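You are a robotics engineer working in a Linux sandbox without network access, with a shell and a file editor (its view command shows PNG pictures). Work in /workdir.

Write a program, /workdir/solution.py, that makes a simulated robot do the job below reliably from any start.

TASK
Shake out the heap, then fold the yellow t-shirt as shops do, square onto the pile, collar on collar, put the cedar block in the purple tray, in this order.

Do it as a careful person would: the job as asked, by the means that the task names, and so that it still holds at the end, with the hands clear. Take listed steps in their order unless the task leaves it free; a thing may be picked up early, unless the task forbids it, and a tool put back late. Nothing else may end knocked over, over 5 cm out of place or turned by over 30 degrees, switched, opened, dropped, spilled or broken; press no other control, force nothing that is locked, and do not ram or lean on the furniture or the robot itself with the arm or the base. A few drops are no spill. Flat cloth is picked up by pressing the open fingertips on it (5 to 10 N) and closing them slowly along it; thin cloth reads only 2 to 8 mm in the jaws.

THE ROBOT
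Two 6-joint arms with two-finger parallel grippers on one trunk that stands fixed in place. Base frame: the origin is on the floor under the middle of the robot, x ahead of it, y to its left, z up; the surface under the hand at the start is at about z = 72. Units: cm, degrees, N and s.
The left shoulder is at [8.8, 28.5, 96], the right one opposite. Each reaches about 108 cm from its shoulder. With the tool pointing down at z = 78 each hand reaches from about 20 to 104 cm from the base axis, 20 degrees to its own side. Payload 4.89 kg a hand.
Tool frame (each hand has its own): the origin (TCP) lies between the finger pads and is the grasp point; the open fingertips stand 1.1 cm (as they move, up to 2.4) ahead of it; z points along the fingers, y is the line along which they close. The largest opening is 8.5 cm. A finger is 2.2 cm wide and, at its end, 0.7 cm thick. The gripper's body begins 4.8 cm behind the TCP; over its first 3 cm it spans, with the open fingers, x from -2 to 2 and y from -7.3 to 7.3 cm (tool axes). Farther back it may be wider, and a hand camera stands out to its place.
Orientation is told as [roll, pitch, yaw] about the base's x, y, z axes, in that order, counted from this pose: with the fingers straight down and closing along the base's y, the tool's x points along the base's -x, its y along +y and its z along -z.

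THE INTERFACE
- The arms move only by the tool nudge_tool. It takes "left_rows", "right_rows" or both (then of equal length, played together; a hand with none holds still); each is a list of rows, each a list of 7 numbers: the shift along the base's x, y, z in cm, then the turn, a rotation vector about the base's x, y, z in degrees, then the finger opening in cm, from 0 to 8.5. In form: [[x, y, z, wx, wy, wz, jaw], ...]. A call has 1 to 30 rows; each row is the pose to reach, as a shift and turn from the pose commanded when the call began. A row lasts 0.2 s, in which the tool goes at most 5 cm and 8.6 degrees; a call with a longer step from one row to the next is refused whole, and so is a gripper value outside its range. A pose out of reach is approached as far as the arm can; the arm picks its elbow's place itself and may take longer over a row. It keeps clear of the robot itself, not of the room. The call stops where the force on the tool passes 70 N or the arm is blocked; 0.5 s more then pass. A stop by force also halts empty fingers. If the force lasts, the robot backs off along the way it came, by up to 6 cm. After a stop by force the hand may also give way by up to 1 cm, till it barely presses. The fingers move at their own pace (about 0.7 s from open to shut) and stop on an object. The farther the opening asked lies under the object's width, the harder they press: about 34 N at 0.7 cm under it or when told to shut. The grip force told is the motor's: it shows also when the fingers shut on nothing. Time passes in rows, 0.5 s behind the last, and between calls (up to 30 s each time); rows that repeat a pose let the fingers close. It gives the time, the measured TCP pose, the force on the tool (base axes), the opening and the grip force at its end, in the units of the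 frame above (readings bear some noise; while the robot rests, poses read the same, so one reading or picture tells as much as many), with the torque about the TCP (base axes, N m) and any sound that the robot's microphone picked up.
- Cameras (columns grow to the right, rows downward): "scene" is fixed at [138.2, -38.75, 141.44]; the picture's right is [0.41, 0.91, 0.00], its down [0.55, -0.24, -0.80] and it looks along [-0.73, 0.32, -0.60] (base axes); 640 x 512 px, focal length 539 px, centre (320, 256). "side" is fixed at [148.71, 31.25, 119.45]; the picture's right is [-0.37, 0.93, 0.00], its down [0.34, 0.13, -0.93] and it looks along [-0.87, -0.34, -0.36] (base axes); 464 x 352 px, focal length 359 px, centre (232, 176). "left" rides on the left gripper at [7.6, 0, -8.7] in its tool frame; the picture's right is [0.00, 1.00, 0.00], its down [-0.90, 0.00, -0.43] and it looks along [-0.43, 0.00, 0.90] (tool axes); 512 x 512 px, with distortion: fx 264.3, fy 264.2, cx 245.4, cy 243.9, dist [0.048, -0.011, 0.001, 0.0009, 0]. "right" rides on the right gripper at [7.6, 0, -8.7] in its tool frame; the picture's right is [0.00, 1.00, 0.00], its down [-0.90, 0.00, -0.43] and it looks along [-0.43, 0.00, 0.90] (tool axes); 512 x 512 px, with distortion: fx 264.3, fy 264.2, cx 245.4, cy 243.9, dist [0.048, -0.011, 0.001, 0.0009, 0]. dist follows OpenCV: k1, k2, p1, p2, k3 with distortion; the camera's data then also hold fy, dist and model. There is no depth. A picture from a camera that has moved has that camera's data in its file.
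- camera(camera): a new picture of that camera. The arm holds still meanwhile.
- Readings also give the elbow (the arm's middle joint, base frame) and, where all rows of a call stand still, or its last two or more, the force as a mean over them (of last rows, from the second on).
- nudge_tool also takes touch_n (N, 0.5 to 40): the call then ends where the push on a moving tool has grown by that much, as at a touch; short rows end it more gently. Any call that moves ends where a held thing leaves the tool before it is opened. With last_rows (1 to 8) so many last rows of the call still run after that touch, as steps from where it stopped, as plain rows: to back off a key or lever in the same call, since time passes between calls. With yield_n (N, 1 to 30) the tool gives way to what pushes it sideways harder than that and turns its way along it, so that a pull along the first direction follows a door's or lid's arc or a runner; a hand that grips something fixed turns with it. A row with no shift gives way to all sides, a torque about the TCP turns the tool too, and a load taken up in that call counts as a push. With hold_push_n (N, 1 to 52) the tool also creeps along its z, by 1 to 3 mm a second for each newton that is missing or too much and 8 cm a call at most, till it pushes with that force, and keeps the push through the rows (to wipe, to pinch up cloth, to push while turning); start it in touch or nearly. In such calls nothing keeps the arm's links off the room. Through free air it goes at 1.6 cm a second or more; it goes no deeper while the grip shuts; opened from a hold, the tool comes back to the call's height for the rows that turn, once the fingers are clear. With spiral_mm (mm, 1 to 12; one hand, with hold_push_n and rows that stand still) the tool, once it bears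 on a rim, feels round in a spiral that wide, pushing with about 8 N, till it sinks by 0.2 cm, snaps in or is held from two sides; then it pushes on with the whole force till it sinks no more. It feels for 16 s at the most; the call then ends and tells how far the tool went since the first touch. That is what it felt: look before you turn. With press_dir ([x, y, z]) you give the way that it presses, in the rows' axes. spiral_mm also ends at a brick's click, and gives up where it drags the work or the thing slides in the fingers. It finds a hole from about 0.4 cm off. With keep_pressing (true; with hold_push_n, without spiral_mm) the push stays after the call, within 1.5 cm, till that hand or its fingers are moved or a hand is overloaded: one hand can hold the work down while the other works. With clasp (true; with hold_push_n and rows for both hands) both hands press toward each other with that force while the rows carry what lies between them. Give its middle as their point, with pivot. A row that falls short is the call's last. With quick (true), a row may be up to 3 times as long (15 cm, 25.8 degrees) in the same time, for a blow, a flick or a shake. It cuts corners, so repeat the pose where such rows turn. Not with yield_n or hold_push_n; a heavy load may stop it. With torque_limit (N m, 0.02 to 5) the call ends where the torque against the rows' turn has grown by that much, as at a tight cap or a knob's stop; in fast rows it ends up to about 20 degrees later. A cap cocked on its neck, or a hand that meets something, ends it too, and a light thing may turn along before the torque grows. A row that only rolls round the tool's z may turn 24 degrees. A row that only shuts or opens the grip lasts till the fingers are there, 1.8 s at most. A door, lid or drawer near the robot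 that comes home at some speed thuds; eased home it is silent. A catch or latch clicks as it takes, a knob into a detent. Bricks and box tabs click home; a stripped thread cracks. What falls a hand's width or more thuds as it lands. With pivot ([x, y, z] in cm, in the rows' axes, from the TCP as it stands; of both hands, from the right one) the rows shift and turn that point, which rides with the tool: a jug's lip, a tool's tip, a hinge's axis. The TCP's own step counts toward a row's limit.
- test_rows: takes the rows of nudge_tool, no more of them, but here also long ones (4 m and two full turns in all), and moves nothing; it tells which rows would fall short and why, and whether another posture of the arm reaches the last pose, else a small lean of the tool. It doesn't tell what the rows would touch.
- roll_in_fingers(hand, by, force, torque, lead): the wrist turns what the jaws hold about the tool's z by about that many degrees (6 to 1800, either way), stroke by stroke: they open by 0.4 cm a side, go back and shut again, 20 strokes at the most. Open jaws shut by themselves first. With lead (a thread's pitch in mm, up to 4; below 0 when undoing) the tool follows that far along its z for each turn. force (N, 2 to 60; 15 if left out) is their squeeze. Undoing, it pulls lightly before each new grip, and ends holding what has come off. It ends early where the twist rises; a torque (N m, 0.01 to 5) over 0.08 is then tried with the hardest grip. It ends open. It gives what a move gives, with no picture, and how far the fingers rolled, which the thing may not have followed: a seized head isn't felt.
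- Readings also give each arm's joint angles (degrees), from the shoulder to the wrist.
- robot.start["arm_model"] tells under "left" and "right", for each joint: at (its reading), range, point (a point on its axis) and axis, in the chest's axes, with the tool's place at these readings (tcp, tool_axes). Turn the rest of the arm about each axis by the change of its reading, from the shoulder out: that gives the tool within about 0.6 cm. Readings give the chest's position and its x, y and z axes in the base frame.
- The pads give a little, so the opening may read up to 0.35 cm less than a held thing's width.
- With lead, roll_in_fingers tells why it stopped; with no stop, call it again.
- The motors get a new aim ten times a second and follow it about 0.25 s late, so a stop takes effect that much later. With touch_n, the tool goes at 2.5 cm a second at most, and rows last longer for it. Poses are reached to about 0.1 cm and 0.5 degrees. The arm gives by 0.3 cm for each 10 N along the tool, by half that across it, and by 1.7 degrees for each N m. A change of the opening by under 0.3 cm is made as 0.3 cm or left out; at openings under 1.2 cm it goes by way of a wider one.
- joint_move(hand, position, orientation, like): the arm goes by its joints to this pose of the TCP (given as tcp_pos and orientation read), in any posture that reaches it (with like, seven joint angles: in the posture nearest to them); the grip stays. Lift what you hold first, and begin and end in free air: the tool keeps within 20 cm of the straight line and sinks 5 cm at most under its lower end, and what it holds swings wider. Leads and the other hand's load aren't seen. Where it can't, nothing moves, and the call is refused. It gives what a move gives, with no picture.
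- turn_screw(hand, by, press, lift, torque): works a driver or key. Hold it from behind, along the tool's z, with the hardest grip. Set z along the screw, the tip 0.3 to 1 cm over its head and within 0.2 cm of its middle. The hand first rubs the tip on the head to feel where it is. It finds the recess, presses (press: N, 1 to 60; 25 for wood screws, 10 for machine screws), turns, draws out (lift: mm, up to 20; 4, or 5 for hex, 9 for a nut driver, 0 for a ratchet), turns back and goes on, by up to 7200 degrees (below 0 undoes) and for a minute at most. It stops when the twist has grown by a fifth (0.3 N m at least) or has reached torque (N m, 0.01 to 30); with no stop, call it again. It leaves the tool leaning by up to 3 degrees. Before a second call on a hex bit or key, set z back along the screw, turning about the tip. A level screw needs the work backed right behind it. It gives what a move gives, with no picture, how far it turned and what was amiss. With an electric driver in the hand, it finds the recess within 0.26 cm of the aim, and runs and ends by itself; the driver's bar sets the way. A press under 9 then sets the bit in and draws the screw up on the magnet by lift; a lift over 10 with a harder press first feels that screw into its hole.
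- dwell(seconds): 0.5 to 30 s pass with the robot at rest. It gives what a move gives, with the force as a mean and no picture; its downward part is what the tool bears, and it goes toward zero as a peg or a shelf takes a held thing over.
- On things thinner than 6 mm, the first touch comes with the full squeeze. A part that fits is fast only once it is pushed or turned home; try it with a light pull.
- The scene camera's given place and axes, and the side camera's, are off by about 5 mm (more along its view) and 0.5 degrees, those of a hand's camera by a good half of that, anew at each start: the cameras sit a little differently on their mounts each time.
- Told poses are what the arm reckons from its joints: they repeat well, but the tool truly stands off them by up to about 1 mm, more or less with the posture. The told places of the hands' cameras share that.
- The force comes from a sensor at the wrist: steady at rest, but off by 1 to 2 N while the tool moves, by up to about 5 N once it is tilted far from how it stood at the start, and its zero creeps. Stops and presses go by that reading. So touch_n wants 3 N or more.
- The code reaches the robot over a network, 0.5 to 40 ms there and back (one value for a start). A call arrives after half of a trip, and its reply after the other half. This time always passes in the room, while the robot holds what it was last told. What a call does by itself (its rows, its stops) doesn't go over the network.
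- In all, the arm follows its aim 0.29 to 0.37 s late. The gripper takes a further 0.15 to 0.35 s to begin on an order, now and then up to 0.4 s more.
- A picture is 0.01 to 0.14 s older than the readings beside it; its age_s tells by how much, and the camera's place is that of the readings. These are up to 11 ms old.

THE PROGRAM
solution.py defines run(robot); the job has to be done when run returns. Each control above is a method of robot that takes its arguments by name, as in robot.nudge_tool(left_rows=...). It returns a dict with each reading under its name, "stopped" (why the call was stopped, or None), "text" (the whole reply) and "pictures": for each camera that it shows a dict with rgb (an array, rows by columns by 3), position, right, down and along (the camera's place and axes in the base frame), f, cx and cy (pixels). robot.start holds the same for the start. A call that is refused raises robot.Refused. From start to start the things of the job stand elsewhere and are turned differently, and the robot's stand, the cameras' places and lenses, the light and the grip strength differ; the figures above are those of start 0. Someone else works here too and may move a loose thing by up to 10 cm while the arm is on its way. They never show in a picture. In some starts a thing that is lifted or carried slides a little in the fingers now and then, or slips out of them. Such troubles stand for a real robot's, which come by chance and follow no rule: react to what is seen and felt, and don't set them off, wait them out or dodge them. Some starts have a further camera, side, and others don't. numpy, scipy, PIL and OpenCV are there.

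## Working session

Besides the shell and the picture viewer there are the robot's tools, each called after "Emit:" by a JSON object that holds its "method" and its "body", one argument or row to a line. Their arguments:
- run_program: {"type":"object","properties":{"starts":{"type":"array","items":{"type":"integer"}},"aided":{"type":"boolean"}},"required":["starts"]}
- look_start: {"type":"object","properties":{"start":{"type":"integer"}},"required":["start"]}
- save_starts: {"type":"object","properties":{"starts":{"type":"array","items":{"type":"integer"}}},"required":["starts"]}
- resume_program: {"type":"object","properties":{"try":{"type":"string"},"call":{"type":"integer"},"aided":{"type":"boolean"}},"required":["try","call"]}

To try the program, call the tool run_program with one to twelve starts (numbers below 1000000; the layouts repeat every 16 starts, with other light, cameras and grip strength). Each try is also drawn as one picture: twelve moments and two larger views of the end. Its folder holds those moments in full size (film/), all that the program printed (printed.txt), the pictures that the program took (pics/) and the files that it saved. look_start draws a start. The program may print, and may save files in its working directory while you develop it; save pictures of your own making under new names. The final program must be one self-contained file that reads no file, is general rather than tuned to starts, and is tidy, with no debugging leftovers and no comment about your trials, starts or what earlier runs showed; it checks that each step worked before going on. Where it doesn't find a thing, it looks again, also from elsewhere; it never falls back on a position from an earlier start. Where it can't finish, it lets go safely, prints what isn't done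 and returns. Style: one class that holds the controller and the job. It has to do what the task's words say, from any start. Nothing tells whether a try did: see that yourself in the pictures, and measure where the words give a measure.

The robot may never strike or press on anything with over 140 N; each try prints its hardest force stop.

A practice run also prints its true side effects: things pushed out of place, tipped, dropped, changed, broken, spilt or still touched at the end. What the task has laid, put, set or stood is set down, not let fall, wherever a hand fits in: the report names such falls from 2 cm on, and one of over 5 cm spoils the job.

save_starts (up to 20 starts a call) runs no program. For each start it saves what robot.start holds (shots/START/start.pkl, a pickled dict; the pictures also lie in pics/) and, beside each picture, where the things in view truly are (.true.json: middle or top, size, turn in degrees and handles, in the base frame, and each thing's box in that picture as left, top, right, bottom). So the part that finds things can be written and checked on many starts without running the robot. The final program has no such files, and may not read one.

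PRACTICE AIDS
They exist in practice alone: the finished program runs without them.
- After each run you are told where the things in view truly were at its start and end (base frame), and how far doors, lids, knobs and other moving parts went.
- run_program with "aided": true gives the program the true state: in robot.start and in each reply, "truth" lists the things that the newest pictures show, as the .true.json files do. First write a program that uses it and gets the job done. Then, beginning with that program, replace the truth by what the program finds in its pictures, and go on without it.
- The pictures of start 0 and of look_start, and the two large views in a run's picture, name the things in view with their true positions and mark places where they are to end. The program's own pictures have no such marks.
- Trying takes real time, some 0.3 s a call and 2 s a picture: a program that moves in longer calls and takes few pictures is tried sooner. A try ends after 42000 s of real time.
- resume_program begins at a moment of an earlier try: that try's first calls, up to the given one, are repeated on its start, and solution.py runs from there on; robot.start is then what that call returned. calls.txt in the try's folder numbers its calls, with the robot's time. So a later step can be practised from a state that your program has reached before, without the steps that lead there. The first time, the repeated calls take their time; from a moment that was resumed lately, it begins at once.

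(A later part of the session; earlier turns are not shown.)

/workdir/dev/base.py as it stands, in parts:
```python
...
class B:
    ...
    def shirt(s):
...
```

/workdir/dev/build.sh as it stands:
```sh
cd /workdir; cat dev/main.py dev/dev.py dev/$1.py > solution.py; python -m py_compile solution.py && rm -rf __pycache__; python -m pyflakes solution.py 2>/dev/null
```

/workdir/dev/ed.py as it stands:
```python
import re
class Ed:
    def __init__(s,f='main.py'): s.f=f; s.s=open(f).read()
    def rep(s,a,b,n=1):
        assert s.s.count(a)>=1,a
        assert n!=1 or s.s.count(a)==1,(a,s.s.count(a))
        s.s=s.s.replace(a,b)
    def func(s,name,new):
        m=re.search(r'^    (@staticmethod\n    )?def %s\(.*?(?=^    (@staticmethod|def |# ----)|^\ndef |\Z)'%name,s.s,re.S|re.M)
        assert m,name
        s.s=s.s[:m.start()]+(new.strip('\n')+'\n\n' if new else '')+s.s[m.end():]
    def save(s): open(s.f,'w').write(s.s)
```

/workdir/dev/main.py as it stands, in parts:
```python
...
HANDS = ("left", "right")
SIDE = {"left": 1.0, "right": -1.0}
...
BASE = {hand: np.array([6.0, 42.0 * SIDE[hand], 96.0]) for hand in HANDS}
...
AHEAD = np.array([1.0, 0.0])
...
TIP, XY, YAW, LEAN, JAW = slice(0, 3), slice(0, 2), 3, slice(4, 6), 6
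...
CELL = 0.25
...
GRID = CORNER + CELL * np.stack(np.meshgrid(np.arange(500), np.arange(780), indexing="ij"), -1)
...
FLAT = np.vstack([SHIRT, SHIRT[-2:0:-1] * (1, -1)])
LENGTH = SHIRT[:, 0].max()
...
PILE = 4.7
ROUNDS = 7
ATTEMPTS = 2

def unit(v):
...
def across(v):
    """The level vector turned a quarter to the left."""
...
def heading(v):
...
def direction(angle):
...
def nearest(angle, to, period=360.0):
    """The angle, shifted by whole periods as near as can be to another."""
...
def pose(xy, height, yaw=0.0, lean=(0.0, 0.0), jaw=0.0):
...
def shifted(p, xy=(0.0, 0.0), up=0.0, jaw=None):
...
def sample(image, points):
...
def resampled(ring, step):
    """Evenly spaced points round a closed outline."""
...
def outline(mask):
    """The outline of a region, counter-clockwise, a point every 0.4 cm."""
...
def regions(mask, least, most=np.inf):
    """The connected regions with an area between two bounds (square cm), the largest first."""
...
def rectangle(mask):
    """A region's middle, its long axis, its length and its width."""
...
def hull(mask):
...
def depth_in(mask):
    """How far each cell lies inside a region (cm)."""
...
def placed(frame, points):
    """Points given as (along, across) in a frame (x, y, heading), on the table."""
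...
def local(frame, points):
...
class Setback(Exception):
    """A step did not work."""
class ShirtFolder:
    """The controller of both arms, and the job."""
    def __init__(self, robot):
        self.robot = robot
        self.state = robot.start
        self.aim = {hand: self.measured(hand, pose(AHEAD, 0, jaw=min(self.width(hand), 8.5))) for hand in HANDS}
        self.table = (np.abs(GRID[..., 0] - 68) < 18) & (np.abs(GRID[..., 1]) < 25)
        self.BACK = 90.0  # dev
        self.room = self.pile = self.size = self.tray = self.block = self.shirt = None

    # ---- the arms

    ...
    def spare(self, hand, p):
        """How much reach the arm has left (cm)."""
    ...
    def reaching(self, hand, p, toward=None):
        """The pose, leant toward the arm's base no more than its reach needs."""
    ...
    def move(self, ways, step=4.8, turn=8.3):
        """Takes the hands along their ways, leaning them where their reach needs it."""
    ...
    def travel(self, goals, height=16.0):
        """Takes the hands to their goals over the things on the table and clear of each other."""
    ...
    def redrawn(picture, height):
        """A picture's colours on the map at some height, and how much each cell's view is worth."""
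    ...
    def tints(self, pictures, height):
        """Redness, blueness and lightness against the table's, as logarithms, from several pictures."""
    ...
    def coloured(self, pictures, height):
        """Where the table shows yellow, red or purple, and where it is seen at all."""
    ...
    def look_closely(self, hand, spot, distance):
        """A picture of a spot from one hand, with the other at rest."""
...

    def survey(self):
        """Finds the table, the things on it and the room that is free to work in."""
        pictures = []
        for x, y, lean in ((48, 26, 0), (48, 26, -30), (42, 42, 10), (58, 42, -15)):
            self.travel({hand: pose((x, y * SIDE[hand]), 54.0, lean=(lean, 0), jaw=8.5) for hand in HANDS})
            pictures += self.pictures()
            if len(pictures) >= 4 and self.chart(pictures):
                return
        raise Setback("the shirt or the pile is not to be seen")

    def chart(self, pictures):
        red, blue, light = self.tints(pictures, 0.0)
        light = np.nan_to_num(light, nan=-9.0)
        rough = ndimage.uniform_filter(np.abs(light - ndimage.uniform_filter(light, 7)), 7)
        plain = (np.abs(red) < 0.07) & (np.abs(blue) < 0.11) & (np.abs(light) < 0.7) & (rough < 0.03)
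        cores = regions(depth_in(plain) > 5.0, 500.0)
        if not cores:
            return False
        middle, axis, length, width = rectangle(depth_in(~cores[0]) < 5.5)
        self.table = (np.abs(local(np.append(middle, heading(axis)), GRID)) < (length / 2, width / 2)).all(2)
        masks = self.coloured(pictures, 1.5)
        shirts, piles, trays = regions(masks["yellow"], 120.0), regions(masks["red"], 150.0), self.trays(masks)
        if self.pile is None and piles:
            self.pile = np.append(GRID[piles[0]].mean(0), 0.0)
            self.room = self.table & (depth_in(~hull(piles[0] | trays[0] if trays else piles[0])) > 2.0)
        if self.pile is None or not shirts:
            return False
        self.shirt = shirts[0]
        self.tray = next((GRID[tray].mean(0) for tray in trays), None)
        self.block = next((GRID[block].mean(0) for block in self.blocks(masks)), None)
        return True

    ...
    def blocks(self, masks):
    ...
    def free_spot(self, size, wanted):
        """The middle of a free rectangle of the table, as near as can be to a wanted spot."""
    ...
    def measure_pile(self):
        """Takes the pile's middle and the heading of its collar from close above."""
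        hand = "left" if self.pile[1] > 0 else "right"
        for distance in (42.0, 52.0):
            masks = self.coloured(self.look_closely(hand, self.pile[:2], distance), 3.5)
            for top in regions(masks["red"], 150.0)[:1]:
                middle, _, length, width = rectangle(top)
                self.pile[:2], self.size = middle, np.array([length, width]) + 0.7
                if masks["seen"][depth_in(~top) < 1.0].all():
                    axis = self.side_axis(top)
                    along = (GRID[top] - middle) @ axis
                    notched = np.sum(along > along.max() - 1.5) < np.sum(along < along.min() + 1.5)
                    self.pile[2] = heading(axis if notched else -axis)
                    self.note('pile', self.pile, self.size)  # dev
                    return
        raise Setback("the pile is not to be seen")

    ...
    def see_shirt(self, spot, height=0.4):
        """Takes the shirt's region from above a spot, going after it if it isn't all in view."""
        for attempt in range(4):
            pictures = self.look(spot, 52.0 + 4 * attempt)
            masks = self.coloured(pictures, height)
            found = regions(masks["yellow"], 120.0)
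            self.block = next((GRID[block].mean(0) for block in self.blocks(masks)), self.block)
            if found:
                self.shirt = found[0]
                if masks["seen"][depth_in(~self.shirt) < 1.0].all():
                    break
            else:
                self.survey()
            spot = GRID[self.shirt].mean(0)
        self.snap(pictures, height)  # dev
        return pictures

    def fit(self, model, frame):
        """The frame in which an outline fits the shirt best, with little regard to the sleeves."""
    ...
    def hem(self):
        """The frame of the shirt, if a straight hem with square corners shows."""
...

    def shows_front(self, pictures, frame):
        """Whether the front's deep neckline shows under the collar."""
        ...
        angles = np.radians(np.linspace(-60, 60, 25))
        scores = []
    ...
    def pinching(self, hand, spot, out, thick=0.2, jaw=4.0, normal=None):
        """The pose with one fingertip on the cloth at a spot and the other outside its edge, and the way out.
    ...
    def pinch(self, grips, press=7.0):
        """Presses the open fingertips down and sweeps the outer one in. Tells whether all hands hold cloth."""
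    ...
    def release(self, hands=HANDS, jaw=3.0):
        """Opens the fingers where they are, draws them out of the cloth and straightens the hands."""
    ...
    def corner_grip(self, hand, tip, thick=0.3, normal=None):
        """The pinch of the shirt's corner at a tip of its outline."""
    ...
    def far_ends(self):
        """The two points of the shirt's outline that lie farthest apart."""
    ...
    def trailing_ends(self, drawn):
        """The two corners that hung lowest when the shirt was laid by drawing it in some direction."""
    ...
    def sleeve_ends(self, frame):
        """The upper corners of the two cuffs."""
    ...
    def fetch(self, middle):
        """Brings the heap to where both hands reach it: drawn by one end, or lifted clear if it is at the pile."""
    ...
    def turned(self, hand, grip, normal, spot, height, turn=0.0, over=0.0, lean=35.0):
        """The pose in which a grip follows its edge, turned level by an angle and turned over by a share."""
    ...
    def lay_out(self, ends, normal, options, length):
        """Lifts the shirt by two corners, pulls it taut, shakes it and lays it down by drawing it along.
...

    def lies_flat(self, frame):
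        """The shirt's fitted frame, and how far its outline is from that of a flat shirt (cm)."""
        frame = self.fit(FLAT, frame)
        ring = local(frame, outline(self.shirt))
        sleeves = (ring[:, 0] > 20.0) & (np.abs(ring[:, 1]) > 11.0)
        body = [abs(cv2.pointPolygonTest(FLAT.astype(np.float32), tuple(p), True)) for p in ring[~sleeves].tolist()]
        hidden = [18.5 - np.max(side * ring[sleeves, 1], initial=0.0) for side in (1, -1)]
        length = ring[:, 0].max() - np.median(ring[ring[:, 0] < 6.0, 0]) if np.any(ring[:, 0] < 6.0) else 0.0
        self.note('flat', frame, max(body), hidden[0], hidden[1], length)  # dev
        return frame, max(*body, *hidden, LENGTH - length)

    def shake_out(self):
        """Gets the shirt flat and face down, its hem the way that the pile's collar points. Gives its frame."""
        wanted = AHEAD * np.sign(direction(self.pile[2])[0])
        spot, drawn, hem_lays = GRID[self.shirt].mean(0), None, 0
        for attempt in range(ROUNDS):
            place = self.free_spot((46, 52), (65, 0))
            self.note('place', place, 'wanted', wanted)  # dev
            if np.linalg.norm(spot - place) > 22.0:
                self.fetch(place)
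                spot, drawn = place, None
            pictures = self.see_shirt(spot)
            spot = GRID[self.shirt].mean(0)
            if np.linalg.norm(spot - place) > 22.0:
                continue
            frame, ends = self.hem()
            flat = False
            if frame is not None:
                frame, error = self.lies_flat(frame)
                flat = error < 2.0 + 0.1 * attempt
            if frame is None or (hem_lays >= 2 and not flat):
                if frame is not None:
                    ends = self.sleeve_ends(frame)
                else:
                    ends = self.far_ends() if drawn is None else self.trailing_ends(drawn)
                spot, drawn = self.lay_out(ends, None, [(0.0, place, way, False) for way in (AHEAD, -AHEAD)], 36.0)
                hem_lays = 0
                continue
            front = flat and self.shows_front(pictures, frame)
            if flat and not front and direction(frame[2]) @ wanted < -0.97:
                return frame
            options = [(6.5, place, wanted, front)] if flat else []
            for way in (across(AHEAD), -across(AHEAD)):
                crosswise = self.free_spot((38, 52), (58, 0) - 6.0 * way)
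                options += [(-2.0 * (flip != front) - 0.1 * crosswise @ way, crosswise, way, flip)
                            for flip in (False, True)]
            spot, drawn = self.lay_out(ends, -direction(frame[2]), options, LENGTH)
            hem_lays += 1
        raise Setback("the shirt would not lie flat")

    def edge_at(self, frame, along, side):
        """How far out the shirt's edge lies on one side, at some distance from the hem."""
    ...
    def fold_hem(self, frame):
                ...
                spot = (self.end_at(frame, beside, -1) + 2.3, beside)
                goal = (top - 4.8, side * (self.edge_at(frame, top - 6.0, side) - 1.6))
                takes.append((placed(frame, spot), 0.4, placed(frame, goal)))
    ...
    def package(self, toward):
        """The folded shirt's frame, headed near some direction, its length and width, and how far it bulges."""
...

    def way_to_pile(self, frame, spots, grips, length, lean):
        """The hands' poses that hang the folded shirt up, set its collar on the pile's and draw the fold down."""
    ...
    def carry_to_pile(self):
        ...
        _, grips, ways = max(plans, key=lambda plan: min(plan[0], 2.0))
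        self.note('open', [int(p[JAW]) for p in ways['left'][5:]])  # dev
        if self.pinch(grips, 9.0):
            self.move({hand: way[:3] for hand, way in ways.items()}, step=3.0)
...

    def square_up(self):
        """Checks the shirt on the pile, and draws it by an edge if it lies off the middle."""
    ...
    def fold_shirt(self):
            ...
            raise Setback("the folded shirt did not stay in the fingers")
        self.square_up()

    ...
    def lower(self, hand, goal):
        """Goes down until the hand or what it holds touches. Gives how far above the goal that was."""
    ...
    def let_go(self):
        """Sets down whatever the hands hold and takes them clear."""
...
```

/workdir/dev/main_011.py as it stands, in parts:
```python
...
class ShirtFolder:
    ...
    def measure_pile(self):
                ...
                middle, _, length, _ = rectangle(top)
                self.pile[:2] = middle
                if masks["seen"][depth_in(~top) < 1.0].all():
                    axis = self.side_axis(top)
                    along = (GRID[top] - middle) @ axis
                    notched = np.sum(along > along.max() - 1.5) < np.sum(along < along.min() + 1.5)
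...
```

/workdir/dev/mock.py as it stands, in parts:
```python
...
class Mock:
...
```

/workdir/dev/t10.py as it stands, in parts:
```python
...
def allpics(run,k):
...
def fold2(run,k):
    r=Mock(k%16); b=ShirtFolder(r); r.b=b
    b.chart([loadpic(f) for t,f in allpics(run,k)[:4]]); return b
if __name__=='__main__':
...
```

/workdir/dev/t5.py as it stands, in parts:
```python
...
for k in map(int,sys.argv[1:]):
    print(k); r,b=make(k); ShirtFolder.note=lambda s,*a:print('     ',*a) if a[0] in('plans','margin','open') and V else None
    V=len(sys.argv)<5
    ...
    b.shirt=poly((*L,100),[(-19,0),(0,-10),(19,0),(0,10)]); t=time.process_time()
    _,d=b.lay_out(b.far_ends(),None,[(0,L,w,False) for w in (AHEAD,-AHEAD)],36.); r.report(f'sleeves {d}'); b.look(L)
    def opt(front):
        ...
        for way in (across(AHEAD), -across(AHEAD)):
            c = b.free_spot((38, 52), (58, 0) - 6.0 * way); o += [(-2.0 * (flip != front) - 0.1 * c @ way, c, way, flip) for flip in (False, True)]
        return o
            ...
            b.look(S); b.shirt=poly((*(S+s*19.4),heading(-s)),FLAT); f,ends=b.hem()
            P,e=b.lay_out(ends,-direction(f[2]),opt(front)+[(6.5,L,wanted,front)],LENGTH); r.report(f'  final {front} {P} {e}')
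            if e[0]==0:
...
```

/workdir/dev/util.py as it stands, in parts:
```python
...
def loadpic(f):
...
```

```bash
cd /workdir/dev && cp main.py main_014.py && cat > e2.py <<'EOF'
from ed import Ed
e=Ed()
e.rep("        self.BACK = 90.0  # dev\n","")
e.rep("ROUNDS = 7\nATTEMPTS = 2","ROUNDS = 9\nATTEMPTS = 3")
e.func('survey','''
    def survey(self):
        """Finds the table and the things on it, from further places if the first don't show them."""
        pictures = []
        for x, y, lean in ((48, 26, 0), (48, 26, -30), (42, 42, 10), (58, 42, -15)):
            self.travel({hand: pose((x, y * SIDE[hand]), 54.0, lean=(lean, 0), jaw=8.5) for hand in HANDS})
            pictures += self.pictures()
            if len(pictures) >= 4 and (self.pile is not None or self.find_table(pictures)) and self.chart(pictures):
                return
        raise Setback("the shirt or the pile is not to be seen")

    def find_table(self, pictures):
        """Takes the table's top as the rectangle round the largest plain area."""
        red, blue, light = self.tints(pictures, 0.0)
        light = np.nan_to_num(light, nan=-9.0)
        rough = ndimage.uniform_filter(np.abs(light - ndimage.uniform_filter(light, 7)), 7)
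        plain = (np.abs(red) < 0.07) & (np.abs(blue) < 0.11) & (np.abs(light) < 0.7) & (rough < 0.03)
        for core in regions(depth_in(plain) > 5.0, 500.0):
            middle, axis, length, width = rectangle(depth_in(~core) < 5.5)
            self.table = (np.abs(local(np.append(middle, heading(axis)), GRID)) < (length / 2, width / 2)).all(2)
            return True
        return False
''')
e.func('chart','''
    def chart(self, pictures):
        """Notes where the things are and what room is free. Tells whether the shirt and the pile are known."""
        masks = self.coloured(pictures, 1.5)
        shirts, piles, trays = regions(masks["yellow"], 120.0), regions(masks["red"], 150.0), self.trays(masks)
        if piles and (self.pile is None or piles[0].sum() * CELL ** 2 > 350.0):
            self.pile = np.append(GRID[piles[0]].mean(0), 0.0 if self.pile is None else self.pile[2])
            self.room = self.table & (depth_in(~hull(piles[0] | trays[0] if trays else piles[0])) > 4.5)
        if self.pile is None or not shirts:
            return False
        self.shirt = shirts[0]
        self.tray = next((GRID[tray].mean(0) for tray in trays), None)
        self.block = next((GRID[block].mean(0) for block in self.blocks(masks)), None)
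        return True
''')
e.func('shows_front','''
    def shows_front(self, pictures, frame, height):
        """Whether the front's deep neckline shows in the middle under the collar."""
        window = np.dstack(np.meshgrid(np.arange(LENGTH - 11, LENGTH, 0.1), np.arange(-8, 8, 0.1), indexing="ij"))
        angles = np.radians(np.linspace(-60, 60, 25))
        arcs = np.array([(11 - top - deep * np.cos(angles), 8 + shift + half * np.sin(angles))
                         for top in np.arange(-0.4, 2.7, 0.2) for deep in (4.6, 5.1, 5.6)
                         for half in (4.5, 5.0, 5.5, 6.0) for shift in np.arange(-1.6, 1.7, 0.4)])
        scores = []
        for picture in pictures:
            light = sample(np.log(self.redrawn(picture, height)[0][..., :2].sum(2)), placed(frame, window))
            groove = ndimage.gaussian_filter(light, 7.0) - ndimage.gaussian_filter(light, 1.5)
            depths = ndimage.map_coordinates(groove, 10 * arcs.swapaxes(0, 1), order=1)
            scores.append(np.percentile(depths, 35, axis=1).max())
        self.note('front', np.array(scores) * 1000)  # dev
        return np.mean(scores) > 0.02
''')
e.func('lies_flat','''
    def lies_flat(self, frame):
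        """The shirt's fitted frame, and how far its outline is from that of a flat shirt (cm)."""
        frame = self.fit(FLAT, frame)
        ring = local(frame, outline(self.shirt))
        body = ring[(ring[:, 0] < 20.0) | (np.abs(ring[:, 1]) < 11.0)]
        astray = max(abs(cv2.pointPolygonTest(FLAT.astype(np.float32), tuple(p), True)) for p in body.tolist())
        tucked = sample(depth_in(~self.shirt), placed(frame, resampled(FLAT, 0.5))).max()
        length = ring[:, 0].max() - np.median(ring[ring[:, 0] < ring[:, 0].min() + 6.0, 0])
        self.note('flat', frame, astray, tucked, length)  # dev
        return frame, max(astray, 0.85 * tucked, LENGTH - length)
''')
e.func('shake_out','''
    def shake_out(self):
        """Gets the shirt flat and face down, its hem the way that the pile's collar points. Gives its frame.

        A heap is first hung up by two ends. Once the hem shows, the shirt is hung up by that and laid crosswise,
        which may turn it over, and then lengthwise with the same face up, which leaves the shoulders smooth.
        """
        wanted = AHEAD * np.sign(direction(self.pile[2])[0])
        spot, drawn, rumpled = GRID[self.shirt].mean(0), None, 0
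        for attempt in range(ROUNDS):
            place = self.free_spot((46, 52), (65, 0))
            self.note('place', place, 'wanted', wanted)  # dev
            if np.linalg.norm(spot - place) > 22.0:
                self.fetch(place)
                spot, drawn = place, None
            pictures = self.see_shirt(spot)
            spot = GRID[self.shirt].mean(0)
            if np.linalg.norm(spot - place) > 22.0:
                continue
            frame, ends = self.hem()
            flat = False
            if frame is not None:
                frame, error = self.lies_flat(frame)
                flat = error < 2.0 + 0.07 * attempt
            rumpled = 0 if flat else rumpled + 1
            if frame is None or rumpled > 2:
                if frame is not None:
                    ends = self.sleeve_ends(frame)
                else:
                    ends = self.far_ends() if drawn is None else self.trailing_ends(drawn)
                spot, drawn = self.lay_out(ends, None, [(1.0, place, wanted, False), (0.0, place, -wanted, False)], 36.0)
                rumpled = 0
                continue
            front = flat and self.shows_front(pictures, frame, 0.4)
            if flat and not front and direction(frame[2]) @ wanted < -0.97:
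                return frame
            options = [(6.5, place, wanted, False)] if flat and not front else []
            for way in (across(AHEAD), -across(AHEAD)):
                crosswise = self.free_spot((38, 52), (58, 0) - 6.0 * way)
                options += [(-3.0 * (flip != front) - 0.1 * crosswise @ way, crosswise, way, flip)
                            for flip in (False, True)]
            spot, drawn = self.lay_out(ends, -direction(frame[2]), options, LENGTH)
        raise Setback("the shirt would not lie flat")
''')
e.rep("goal = (top - 4.8, side","goal = (top - 3.8, side")
e.func('way_to_pile','''
    def within_reach(self, hand, spot, height):
        """The shift that brings a spot within the hand's reach."""
        shift = np.zeros(2)
        while self.spare(hand, self.reaching(hand, pose(spot + shift, height))) < 0.3:
            shift += 0.1 * (-AHEAD if shift[0] > -0.6 else unit(BASE[hand][:2] - spot))
        return shift

    def way_to_pile(self, frame, spots, grips, length, lean):
        """The hands' poses that hang the folded shirt up, set its collar on the pile's and draw the fold down."""
        far, normal = "right" if self.pile[1] > 0 else "left", direction(frame[2])
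        hang, turn = length / 2 + spots[far][0], nearest(self.pile[2] - frame[2], 0.0)
        spots = {hand: spot + (0.0, 0.3 * np.sign(spot[1])) for hand, spot in spots.items()}
        firsts = {hand: placed(self.pile, (length / 2 + 0.3, spot[1])) for hand, spot in spots.items()}
        lasts = {hand: placed(self.pile, (-spot[0] - 1.2, spot[1])) for hand, spot in spots.items()}
        early = self.within_reach(far, firsts[far], PILE + hang + 2.0)
        late = self.within_reach(far, lasts[far], PILE + 1.6)
        self.note('short', early, late, 'spots', spots['left'], spots['right'])  # dev
        ways = {}
        for hand, spot in spots.items():
            first, last = firsts[hand] + early + late / 2, lasts[hand] + late + early / 2
            stops = [(placed(frame, spot - (back, 0.0)), height, 0.0, over)
                     for back, height, over in ((2.5, 7.0, 0.2), (10.0, 18.0, 0.4), (13.0, PILE + hang + 3.0, 0.5))]
            stops += [((stops[-1][0] + first) / 2, PILE + hang + 3.0, turn / 2, 0.5)]
            stops += [(first, PILE + hang + 2.0, turn, 0.5)]
            stops += [(first + f * (last - first), PILE + 1.6 + (1 - f) * (hang - 3.0), turn, 0.5 + f / 2)
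                      for f in np.linspace(0.0, 1.0, 13)]
            ways[hand] = [self.turned(hand, grips[hand], normal, *stop, lean) for stop in stops]
        return ways
''')
e.rep("        self.note('open', [int(p[JAW]) for p in ways['left'][5:]])  # dev\n","")
e.func('square_up','''
    def check_pile(self):
        """Makes sure that the shirt lies on the pile with its size and edges, and shows its collar."""
        hand = "left" if self.pile[1] > 0 else "right"
        pictures = self.look_closely(hand, self.pile[:2], 46.0)
        found = regions(self.coloured(pictures, PILE + 1.2)["yellow"], 120.0)
        if not found:
            raise Setback("the shirt is not on the pile")
        self.shirt = found[0]
        self.snap(pictures, PILE + 1.2, self.pile[:2])  # dev
        self.peek()  # dev
        frame, size, hollow = self.package(direction(self.pile[2]))
        ring = local(self.pile, outline(self.shirt))
        edges = np.array([ring.max(0), -ring.min(0)]) - self.size / 2
        self.note('on pile', local(self.pile, frame[:2]), nearest(frame[2] - self.pile[2], 0.0), size, hollow, edges)  # dev
        if max(np.abs(edges).max(), np.abs(size - self.size).max()) > 2.4 or abs(nearest(frame[2] - self.pile[2], 0.0)) > 7.0:
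            raise Setback("the shirt does not lie square on the pile")
        if hollow > 0.16 or not self.shows_front(pictures, np.append(placed(frame, (size[0] / 2 - LENGTH, 0.0)), frame[2]),
                                                 PILE + 1.6):
            raise Setback("the shirt on the pile is not neat")
''')
e.rep("self.square_up()","self.check_pile()")
e.save()
EOF
python e2.py && cat > t12.py <<'EOF'
from t10 import *
import ast
for run in ('013','014'):
  for d in sorted(glob.glob(f'/workdir/runs/{run}_start*'),key=lambda d:int(d.split('start')[1])):
    k=int(d.split('start')[1]); r=Mock(k%16); b=ShirtFolder(r); r.b=b; P=allpics(run,k); pp=[loadpic(f) for t,f in P[:4]]; b.find_table(pp); b.chart(pp); L=open(d+'/log.txt').read().split('\n')
    out=[]; b.note=lambda *a: out.append(np.round(a[1]).astype(int).tolist()) if a[0]=='front' else None
    for i,l in enumerate(L):
        m=re.match(r'\[ *\d+ +([\d.]+)\] pile (\[.*?\]) (\[.*?\])',l)
        if m: b.pile=np.array(ast.literal_eval(m.group(2))); b.size=np.array(ast.literal_eval(m.group(3)))
        m=re.match(r'\[ *\d+ +([\d.]+)\] flat (\[.*?\])',l)
        if m and 'front' in L[i+1]:
            t=float(m.group(1)); pics=[loadpic(f) for tt,f in P if abs(tt-t)<.25][-2:]; b.shows_front(pics,np.array(ast.literal_eval(m.group(2))),.4)
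        m=re.match(r'\[ *\d+ +([\d.]+)\] on pile',l)
        if m:
            t=float(m.group(1)); pics=[loadpic(f) for tt,f in P if abs(tt-t)<.25 and ('left' in f or 'right' in f)][:1]
            b.shirt=regions(b.coloured(pics,PILE+1.2)['yellow'],120)[0]
            fr,size,hol=b.package(direction(b.pile[2]))
            f=np.append(placed(fr,(size[0]/2-LENGTH,0)),fr[2]); b.shows_front(pics,f,PILE+1.6)
            ring = local(b.pile, outline(b.shirt)); out.append(np.round(np.array([ring.max(0), -ring.min(0)]) - b.size / 2,1).tolist())
    print(run,k,out)
EOF
sed -i 's/b.chart(\[loadpic(f) for t,f in allpics(run,k)\[:4\]\]); return b/pp=[loadpic(f) for t,f in allpics(run,k)[:4]]; b.find_table(pp); b.chart(pp); return b/' t10.py
python t12.py
```

```text
013 16 [[61, 69], [7, 13], [74], [[-2.7, 0.1], [3.0, 1.5]]]
013 17 [[6, 6], [7, 5], [58], [[0.3, 0.4], [-1.5, 0.0]]]
013 18 [[44, 48], [8, 4], [50], [[-1.7, 0.4], [-0.4, 0.1]]]
013 19 [[9, 6], [9, 16], [54], [[0.3, -1.2], [-0.6, 1.6]]]
013 20 [[4, 4], [6, 5], [32], [[0.6, -0.2], [-1.1, 0.4]]]
013 21 [[66, 57], [10, 6], [41], [[-2.0, 0.2], [0.5, -0.1]]]
013 22 [[79, 72], [8, 6], [65], [[-3.0, 0.6], [2.0, 1.3]], [40], [[-2.4, 0.8], [2.0, 1.2]], [58], [[-1.6, 1.2], [1.5, 1.0]]]
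013 25 [[71, 76], [7, 6], [3], [[0.9, -1.5], [0.5, 4.9]]]
013 26 [[4, 5], [4, 6], [50], [[0.4, -0.2], [-1.6, 0.6]]]
013 27 [[5, 7], [6, 5], [50], [[0.6, 0.2], [-1.4, 0.4]]]
013 29 [[58, 50], [8, 6], [7, 6], [65], [[0.4, 0.2], [-1.3, 0.0]]]
013 30 [[7, 6], [9, 4], [70], [[0.6, 0.2], [-1.3, 0.6]]]
014 32 [[65, 72], [5, 6], [7, 10], [8, 6], [75], [[0.5, -0.6], [-0.1, 0.4]]]
014 34 [[76, 67], [4, 8], [72], [[0.4, 0.6], [0.9, 0.5]]]
014 35 [[12, 10], [7, 9], [56], [[-0.9, -1.5], [1.4, 1.0]]]
014 37 [[55, 52], [4, 4], [55], [[-0.1, 0.1], [0.6, 1.7]]]
014 41 [[59, 62], [5, 5], [89], [[2.0, 1.1], [-0.3, -0.6]]]
014 43 [[9, 10], [5, 10], [67], [[-0.4, 0.4], [0.8, -0.0]]]
014 50 [[54, 61], [7, 5], [54], [[1.8, 2.2], [-1.0, -1.1]]]
014 53 [[49, 43], [2, 5], [11, 5], [3, 5], [46], [[1.1, -0.0], [-0.7, 0.1]]]
014 57 [[46, 57], [5, 4]]
014 66 [[61, 63], [6, 6], [113], [[1.7, 1.3], [-0.6, -0.7]]]
014 69 [[61, 52], [3, 5], [51], [[-0.6, -0.6], [1.1, 0.2]]]
014 73 [[56, 64], [6, 6], [30], [[2.0, 2.3], [-0.2, -0.8]]]
```

```bash
cd /workdir/dev && cat > e3.py <<'EOF'
from ed import Ed
e=Ed()
e.rep("return np.mean(scores) > 0.02\n","return np.mean(scores) > 0.023\n")
e.func('fetch','''
    def see_heap(self, hand, height):
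        """Takes the shirt's region from close above with one hand."""
        pictures = self.look_closely(hand, GRID[self.shirt].mean(0), 44.0)
        self.shirt = next(iter(regions(self.coloured(pictures, height)["yellow"], 120.0)), self.shirt)
        self.snap(pictures, height)  # dev

    def fetch(self, middle):
        """Draws the heap by one end to where both hands reach it."""
        hand = "left" if GRID[self.shirt].mean(0)[1] > middle[1] else "right"
        self.see_heap(hand, 0.8)
        spot = GRID[self.shirt].mean(0)
        tip = min(self.far_ends(), key=lambda end: SIDE[hand] * end[1])
        grip, out = self.corner_grip(hand, tip, 0.6)
        yaw = grip[YAW] + nearest(heading(middle - tip) - heading(tip - spot), 0.0)
        yaw = np.clip(yaw, -60 * SIDE[hand] - 80, -60 * SIDE[hand] + 80)
        end = middle - (0.0, 16.0 * SIDE[hand])
        if self.pinch({hand: (grip, out)}):
            way = [shifted(grip, up=5.0, jaw=0.0), pose(end, 4.0, yaw), pose(end, 1.0, yaw)]
            self.move({hand: [self.reaching(hand, p) for p in way]}, step=4.0)
        self.release([hand], 4.0)

    def lift_off(self, middle):
        """Lifts the shirt off the pile by its top layer, and lays it down where both hands reach it."""
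        hand = "left" if self.pile[1] > 0 else "right"
        self.see_heap(hand, PILE)
        spot = GRID[np.unravel_index(np.argmax(depth_in(self.shirt)), self.shirt.shape)]
        grip, out = self.pinching(hand, spot, across(AHEAD) * SIDE[hand], 0.0, 5.0)
        self.travel({hand: shifted(grip, up=14.0)})
        if self.pinch({hand: (shifted(grip, up=self.lower(hand, grip)), out)}, 5.0):
            first, last = (middle + (0.0, side * SIDE[hand]) for side in (10.0, -14.0))
            way = [pose(spot, 48.0, grip[YAW]), *(pose(*stop, grip[YAW]) for stop in ((first, 48.0), (first, 26.0), (last, 1.0)))]
            self.move({hand: [self.reaching(hand, p) for p in way]}, step=3.0)
        self.release([hand], 4.0)
''')
e.rep('''            if np.linalg.norm(spot - place) > 22.0:
                self.fetch(place)
                spot, drawn = place, None
            pictures = self.see_shirt(spot)
            spot = GRID[self.shirt].mean(0)
            if np.linalg.norm(spot - place) > 22.0:
                continue
''','''            if self.on_pile() or np.linalg.norm(spot - place) > 22.0:
                (self.lift_off if self.on_pile() else self.fetch)(place)
                spot, drawn = place, None
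            pictures = self.see_shirt(spot)
            spot = GRID[self.shirt].mean(0)
            if self.on_pile() or np.linalg.norm(spot - place) > 22.0:
                continue
''')
e.rep('''    def lies_flat(self, frame):''','''    def on_pile(self):
        """Whether some of the shirt was last seen over the pile."""
        return np.any(np.all(np.abs(local(self.pile, GRID[self.shirt])) < self.size / 2 - 1.0, axis=1))

    def lies_flat(self, frame):''')
e.rep('''        self.survey()
        self.measure_pile()
        frame =''','''        self.survey()
        if self.size is None:
            self.measure_pile()
        frame =''')
e.rep('''                self.pile[:2], self.size = middle, np.array([length, width]) + 0.7
                if masks["seen"][depth_in(~top) < 1.0].all():
''','''                self.pile[:2] = middle
                if masks["seen"][depth_in(~top) < 1.0].all():
                    self.size = np.array([length, width]) + 0.7
''')
e.func('run','''
    def attempt(self, step):
        """Does a step, anew after a setback. Tells whether it worked."""
        for setbacks in range(ATTEMPTS):
            try:
                if setbacks:
                    self.let_go()
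                step()
                return True
            except (Setback, self.robot.Refused) as setback:
                print("Setback:", setback)
                self.note('SETBACK', setback)  # dev
        return False

    def run(self):
        """Does the steps in their order. The block is put away only once the shirt is on the pile."""
        folded = self.attempt(self.fold_shirt)
        stowed = (folded or self.piled) and self.attempt(self.stow_block)
        clear = self.attempt(self.let_go)
        for done, name in ((folded, "folding the shirt neatly onto the pile"), (stowed, "putting the block in the tray"),
                           (clear, "taking the hands clear")):
            if not done:
                print("Not done:", name)
''')
e.rep("self.block = self.shirt = None\n","self.block = self.shirt = None\n        self.piled = False\n")
e.rep('''        self.survey()
        if self.size is None:''','''        self.piled = False
        self.survey()
        if self.size is None:''')
e.rep('''        self.check_pile()''','''        self.piled = True
        self.check_pile()''')
e.save()
EOF
python e3.py && sed -i 's/for runs//; s/^for n in (.note.*/for n in ("note","show","odd","snap","peek"): setattr(ShirtFolder,n,lambda s,*a:None)/' mock.py && sed -i "s/if a\[0\] in('plans','margin','open')/if a[0] in('plans','margin','short')/; s/opt(front)+\[(6.5,L,wanted,front)\]/opt(front)+[(6.5,L,wanted,False)]*(not front)/; s/-2.0 \* (flip/-3.0 * (flip/; s/\[(0,L,w,False) for w in (AHEAD,-AHEAD)\]/[(1,L,wanted,False),(0,L,-wanted,False)]/" t5.py && python t5.py 9 14 3 2>&1 | cut -c1-200
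```

```text
9
   survey       t  5.7 gap  36.5 spare   9.4 twist   22 
[65.  0.] [  81.4  -40.6 -179.5]
   fetch        t 21.2 gap  23.9 spare   9.0 twist   92 
   look         t 23.9 gap  12.7 spare   7.6 twist   33 
      plans [7.5 6.5]
   sleeves [-1. -0.] t 43.5 gap  14.3 spare   0.7 twist   25 
      plans [4.7 2.8 6.1 3.3 4.7 2.8 6.1 3.3]
   side [58.  6.] [ 0. -1.] t 67.2 gap   3.1 spare   0.7 twist  137 
      plans [-19.6   7.2  12.2 -19.6   7.2  12.2   3.7   7.2   3.7   7.2]
     final False [65.  0.] [-1. -0.] t 93.5 gap   4.4 spare   0.7 twist  126 
      plans [-16.6   4.2 -16.6   4.2   6.7   4.2   6.7   4.2]
     final True [58. -1.] [-0.  1.] t118.8 gap   1.1 spare   0.6 twist  117 
      plans [  6.7 -26.9  12.2   6.7 -26.9  12.2   6.7   4.2   6.7   4.2]
       then [65.  0.] [-1. -0.] t143.7 gap   2.2 spare   0.7 twist  126 
      plans [  5.8 -20.6   6.3 -28.1   5.8 -20.6   6.3 -28.1]
   side [58.  6.] [ 0. -1.] t171.4 gap   5.1 spare   0.6 twist  119 
      plans [-19.6   7.2  12.2 -19.6   7.2  12.2   3.7   7.2   3.7   7.2]
     final False [65.  0.] [-1. -0.] t196.3 gap   2.7 spare   0.7 twist  126 
      plans [-16.6   4.2 -16.6   4.2   6.7   4.2   6.7   4.2]
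     final True [58. -1.] [-0.  1.] t221.6 gap   1.1 spare   0.6 twist  117 
      plans [  6.7 -26.9  12.2   6.7 -26.9  12.2   6.7   4.2   6.7   4.2]
       then [65.  0.] [-1. -0.] t246.5 gap   2.2 spare   0.7 twist  126 
   look         t250.8 gap  12.7 spare  13.9 twist  116 
      plans [2.2 2.6]
   fold         t262.1 gap   5.4 spare   1.3 twist   46 
      plans [2.6 2.2]
   fold         t275.9 gap   4.5 spare   1.1 twist   46 
      plans [  2.3 -10.7]
   fold         t291.5 gap   4.4 spare   0.6 twist   79 
      short [0. 0.] [-3.2  2.3] spots [ 8.2 -7.8] [8.2 7.8]
      short [0. 0.] [-3.2  2.3] spots [ 8.2 -7.8] [8.2 7.8]
      short [0. 0.] [-3.2  2.3] spots [ 8.2 -7.8] [8.2 7.8]
      margin [4.2 4.2 4.2]
   carry        t315.8 gap   4.2 spare   0.6 twist  108 
4.583317954
14
   survey       t  5.5 gap  32.2 spare  12.9 twist   22 
[71. -3.] [77.4 36.   2.1]
   fetch        t 20.4 gap  28.8 spare   0.7 twist   22 
   look         t 23.1 gap  12.7 spare   5.2 twist   22 
      plans [7.5 6.5]
   sleeves [1. 0.] t 42.7 gap  14.3 spare   4.1 twist   26 
      plans [  6.1 -16.4   5.4  -4.4   6.1 -16.4   5.4  -4.4]
   side [67.  -4.5] [-0.  1.] t 68.6 gap   3.9 spare   0.6 twist  124 
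      plans [  7.  -13.9   7.  -13.9   7.   -0.1  12.2   7.   -0.1  12.2]
     final False [71. -3.] [1. 0.] t 94.4 gap   1.8 spare   0.6 twist  128 
      plans [  4.  -10.9   4.  -10.9   4.    2.9   4.    2.9]
     final True [67.  -4.5] [-0.  1.] t119.5 gap   1.3 spare   0.6 twist  121 
      plans [  7.  -13.9   7.  -13.9   7.   -0.1  12.2   7.   -0.1  12.2]
       then [71. -3.] [1. 0.] t145.3 gap   1.8 spare   0.6 twist  128 
      plans [ 6.1  1.3  5.4 -5.3  6.1  1.3  5.4 -5.3]
   side [67.  -4.5] [-0.  1.] t170.4 gap   1.3 spare   0.6 twist  134 
      plans [  7.  -13.9   7.  -13.9   7.   -0.1  12.2   7.   -0.1  12.2]
     final False [71. -3.] [1. 0.] t197.6 gap   1.8 spare   0.6 twist  128 
      plans [  4.  -10.9   4.  -10.9   4.    2.9   4.    2.9]
     final True [67.  -4.5] [-0.  1.] t222.7 gap   1.3 spare   0.6 twist  121 
      plans [  7.  -13.9   7.  -13.9   7.   -0.1  12.2   7.   -0.1  12.2]
       then [71. -3.] [1. 0.] t248.5 gap   1.8 spare   0.6 twist  128 
   look         t252.2 gap  11.4 spare   0.6 twist  121 
      plans [-0.1  2.6]
   fold         t263.5 gap   1.6 spare   0.7 twist   42 
      plans [2.6 0.3]
   fold         t277.3 gap   2.3 spare   0.7 twist   39 
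      plans [-14.6   0.2]
   fold         t294.4 gap   4.4 spare   0.6 twist   81 
      short [0. 0.] [0. 0.] spots [8.2 7.8] [ 8.2 -7.8]
      short [0. 0.] [0. 0.] spots [8.2 7.8] [ 8.2 -7.8]
      short [0. 0.] [0. 0.] spots [8.2 7.8] [ 8.2 -7.8]
      margin [4.3 4.3 4.3]
   carry        t320.3 gap   4.3 spare   0.6 twist  103 
4.926089200000001
3
   survey       t  5.3 gap  32.1 spare  17.3 twist   39 
[65.  0.] [54.2 61.1  3. ]
   fetch        t 19.4 gap  23.9 spare   9.0 twist  105 
   look         t 23.7 gap  12.7 spare   7.6 twist  105 
      plans [7.5 6.5]
   sleeves [1. 0.] t 43.3 gap  14.3 spare   7.5 twist   25 
      plans [  6.3 -28.7   6.3 -28.8   6.3 -28.7   6.3 -28.8]
   side [59.2  6. ] [ 0. -1.] t 69.0 gap   5.0 spare   0.7 twist  119 
      plans [-27.9   7.2 -27.9   7.2   4.2   7.2  12.2   4.2   7.2  12.2]
     final False [65.  0.] [1. 0.] t 95.3 gap   2.6 spare   0.8 twist  107 
      plans [-24.9   4.2 -24.9   4.2   7.2   4.2   7.2   4.2]
     final True [59.2 -6. ] [-0.  1.] t118.8 gap   3.4 spare   0.6 twist   73 
      plans [  7.2 -27.8   7.2 -27.8   7.2   4.2  12.2   7.2   4.2  12.2]
       then [65.  0.] [1. 0.] t145.1 gap   3.4 spare   0.8 twist  106 
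      plans [4.6 3.3 4.8 3.3 4.6 3.3 4.8 3.3]
   side [59.2  6. ] [ 0. -1.] t169.0 gap   3.1 spare   0.7 twist  137 
      plans [-27.9   7.2 -27.9   7.2   4.2   7.2  12.2   4.2   7.2  12.2]
     final False [65.  0.] [1. 0.] t196.7 gap   4.5 spare   0.8 twist  107 
      plans [-24.9   4.2 -24.9   4.2   7.2   4.2   7.2   4.2]
     final True [59.2 -6. ] [-0.  1.] t220.2 gap   3.4 spare   0.6 twist   73 
      plans [  7.2 -27.8   7.2 -27.8   7.2   4.2  12.2   7.2   4.2  12.2]
       then [65.  0.] [1. 0.] t246.5 gap   3.4 spare   0.8 twist  106 
   look         t249.0 gap  12.7 spare   7.0 twist   36 
      plans [1.2 2.6]
   fold         t260.3 gap   2.0 spare   0.7 twist   44 
      plans [2.6 1.2]
   fold         t274.1 gap   2.1 spare   0.6 twist   43 
      plans [-13.    2.3]
   fold         t289.9 gap   4.3 spare   0.9 twist   76 
      short [-1.7 -1.8] [0. 0.] spots [8.2 7.8] [ 8.2 -7.8]
      short [-1.7 -1.8] [0. 0.] spots [8.2 7.8] [ 8.2 -7.8]
      short [-1.7 -1.8] [0. 0.] spots [8.2 7.8] [ 8.2 -7.8]
      margin [-4.4  0.4  4.3]
   carry        t314.2 gap   4.3 spare   0.3 twist  141 
4.5243816500000005
```

```bash
cd /workdir/dev && cat > e4.py <<'EOF'
from ed import Ed
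e=Ed()
e.func('within_reach','')
e.func('way_to_pile','''
    def way_to_pile(self, frame, spots, grips, length, lean):
        """The hands' poses that hang the folded shirt up, set its collar on the pile's and draw the fold down.

        The hand from the far side sets the collar down short, or lets go early, where its reach ends.
        """
        far, normal = "right" if self.pile[1] > 0 else "left", direction(frame[2])
        hang, turn = length / 2 + spots[far][0], nearest(self.pile[2] - frame[2], 0.0)
        short, touch = np.zeros(2), placed(self.pile, (length / 2 - 1.1, spots[far][1]))
        while self.spare(far, self.turned(far, grips[far], normal, touch + short, PILE + hang + 2.0)) < 0.3:
            short += 0.2 * (-AHEAD if short[0] > -0.6 else unit(BASE[far][:2] - touch))
        self.note('short', short, 'spots', spots['left'], spots['right'])  # dev
        ways = {}
        for hand, spot in spots.items():
            spot = spot + (0.0, 0.3 * np.sign(spot[1]))
            first = placed(self.pile, (length / 2 - 1.1, spot[1])) + short
            last = placed(self.pile, (-spot[0] - 1.0, spot[1])) + short / 2
            stops = [(placed(frame, spot - (back, 0.0)), height, 0.0, over)
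                     for back, height, over in ((2.5, 7.0, 0.2), (10.0, 18.0, 0.4), (13.0, PILE + hang + 3.0, 0.5))]
            stops += [((stops[-1][0] + first) / 2, PILE + hang + 3.0, turn / 2, 0.5)]
            stops += [(first, PILE + hang + 2.0, turn, 0.5)]
            stops += [(first + f * (last - first), PILE + 1.6 + (1 - f) * (hang - 3.0), turn, 0.5 + f / 2)
                      for f in np.linspace(0.0, 1.0, 13)]
            ways[hand] = [self.turned(hand, grips[hand], normal, *stop, lean) for stop in stops]
        for k, p in enumerate(ways[far]):
            if k > 6 and self.spare(far, p) < 0.3:
                ways[far][k] = shifted(ways[far][k - 1], up=0.2, jaw=2.5)
        self.note('open', [int(p[JAW]) for p in ways[far][5:]])  # dev
        return ways
''')
e.save()
EOF
python e4.py; sed -i "s/'margin','short'/'margin','short','open'/" t5.py; python t5.py 9 3 13 2>&1 | grep -E "^[0-9]+$|short|open|margin|carry|<<<"; python t5.py 0 1 2 4 5 6 10 11 | grep -E "^[0-9]+$|<<<|Error"
cat > r5.py <<'EOF'
def run(robot):
    import traceback, os
    b = ShirtFolder(robot); n = int(os.getcwd().split('start')[-1])
    def once(name, after=True, skip=0):
        real, left = getattr(b, name), [skip]
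        def wrapped(*a, **k):
            left[0] -= 1
            if left[0] != -1: return real(*a, **k)
            if after: real(*a, **k)
            raise Setback('injected at ' + name)
        setattr(b, name, wrapped)
    fault = {1: ('check_pile',), 2: ('fold_hem',), 3: ('shake', True, 1)}.get(n // 1600)
    if fault: once(*fault); b.note('FAULT', fault)
    try: b.run()
    except Exception: b.note(traceback.format_exc())
    b.note('END')
EOF
cd .. && sh dev/build.sh r5
```

```text
9
      short [0. 0.] spots [ 8.2 -7.5] [8.2 7.5]
      open [0, 0, 0, 0, 0, 0, 0, 0, 0, 0, 2, 2, 2]
      short [0. 0.] spots [ 8.2 -7.5] [8.2 7.5]
      open [0, 0, 0, 0, 0, 0, 0, 0, 0, 0, 2, 2, 2]
      short [0. 0.] spots [ 8.2 -7.5] [8.2 7.5]
      open [0, 0, 0, 0, 0, 0, 0, 0, 0, 0, 2, 2, 2]
      margin [4.2 4.2 4.2]
   carry        t315.4 gap   4.2 spare   0.6 twist  108 
3
      short [-1.4 -1.4] spots [8.2 7.5] [ 8.2 -7.5]
      open [0, 0, 0, 0, 0, 0, 0, 0, 0, 0, 0, 0, 0]
      short [-1.4 -1.4] spots [8.2 7.5] [ 8.2 -7.5]
      open [0, 0, 0, 0, 0, 0, 0, 0, 0, 0, 0, 0, 0]
      short [-1.4 -1.4] spots [8.2 7.5] [ 8.2 -7.5]
      open [0, 0, 0, 0, 0, 0, 0, 0, 0, 0, 0, 0, 0]
      margin [-4.   0.7  4.3]
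   carry        t314.2 gap   4.3 spare   0.6 twist  141 
13
      short [0. 0.] spots [8.2 7.5] [ 8.2 -7.5]
      open [0, 0, 0, 0, 0, 0, 0, 0, 0, 0, 0, 0, 0]
      short [0. 0.] spots [8.2 7.5] [ 8.2 -7.5]
      open [0, 0, 0, 0, 0, 0, 0, 0, 0, 0, 0, 0, 0]
      short [0. 0.] spots [8.2 7.5] [ 8.2 -7.5]
      open [0, 0, 0, 0, 0, 0, 0, 0, 0, 0, 0, 0, 0]
      margin [-0.9  1.7  3.9]
   carry        t314.4 gap   3.9 spare   0.6 twist  132 
0
1
2
4
5
6
10
11
```

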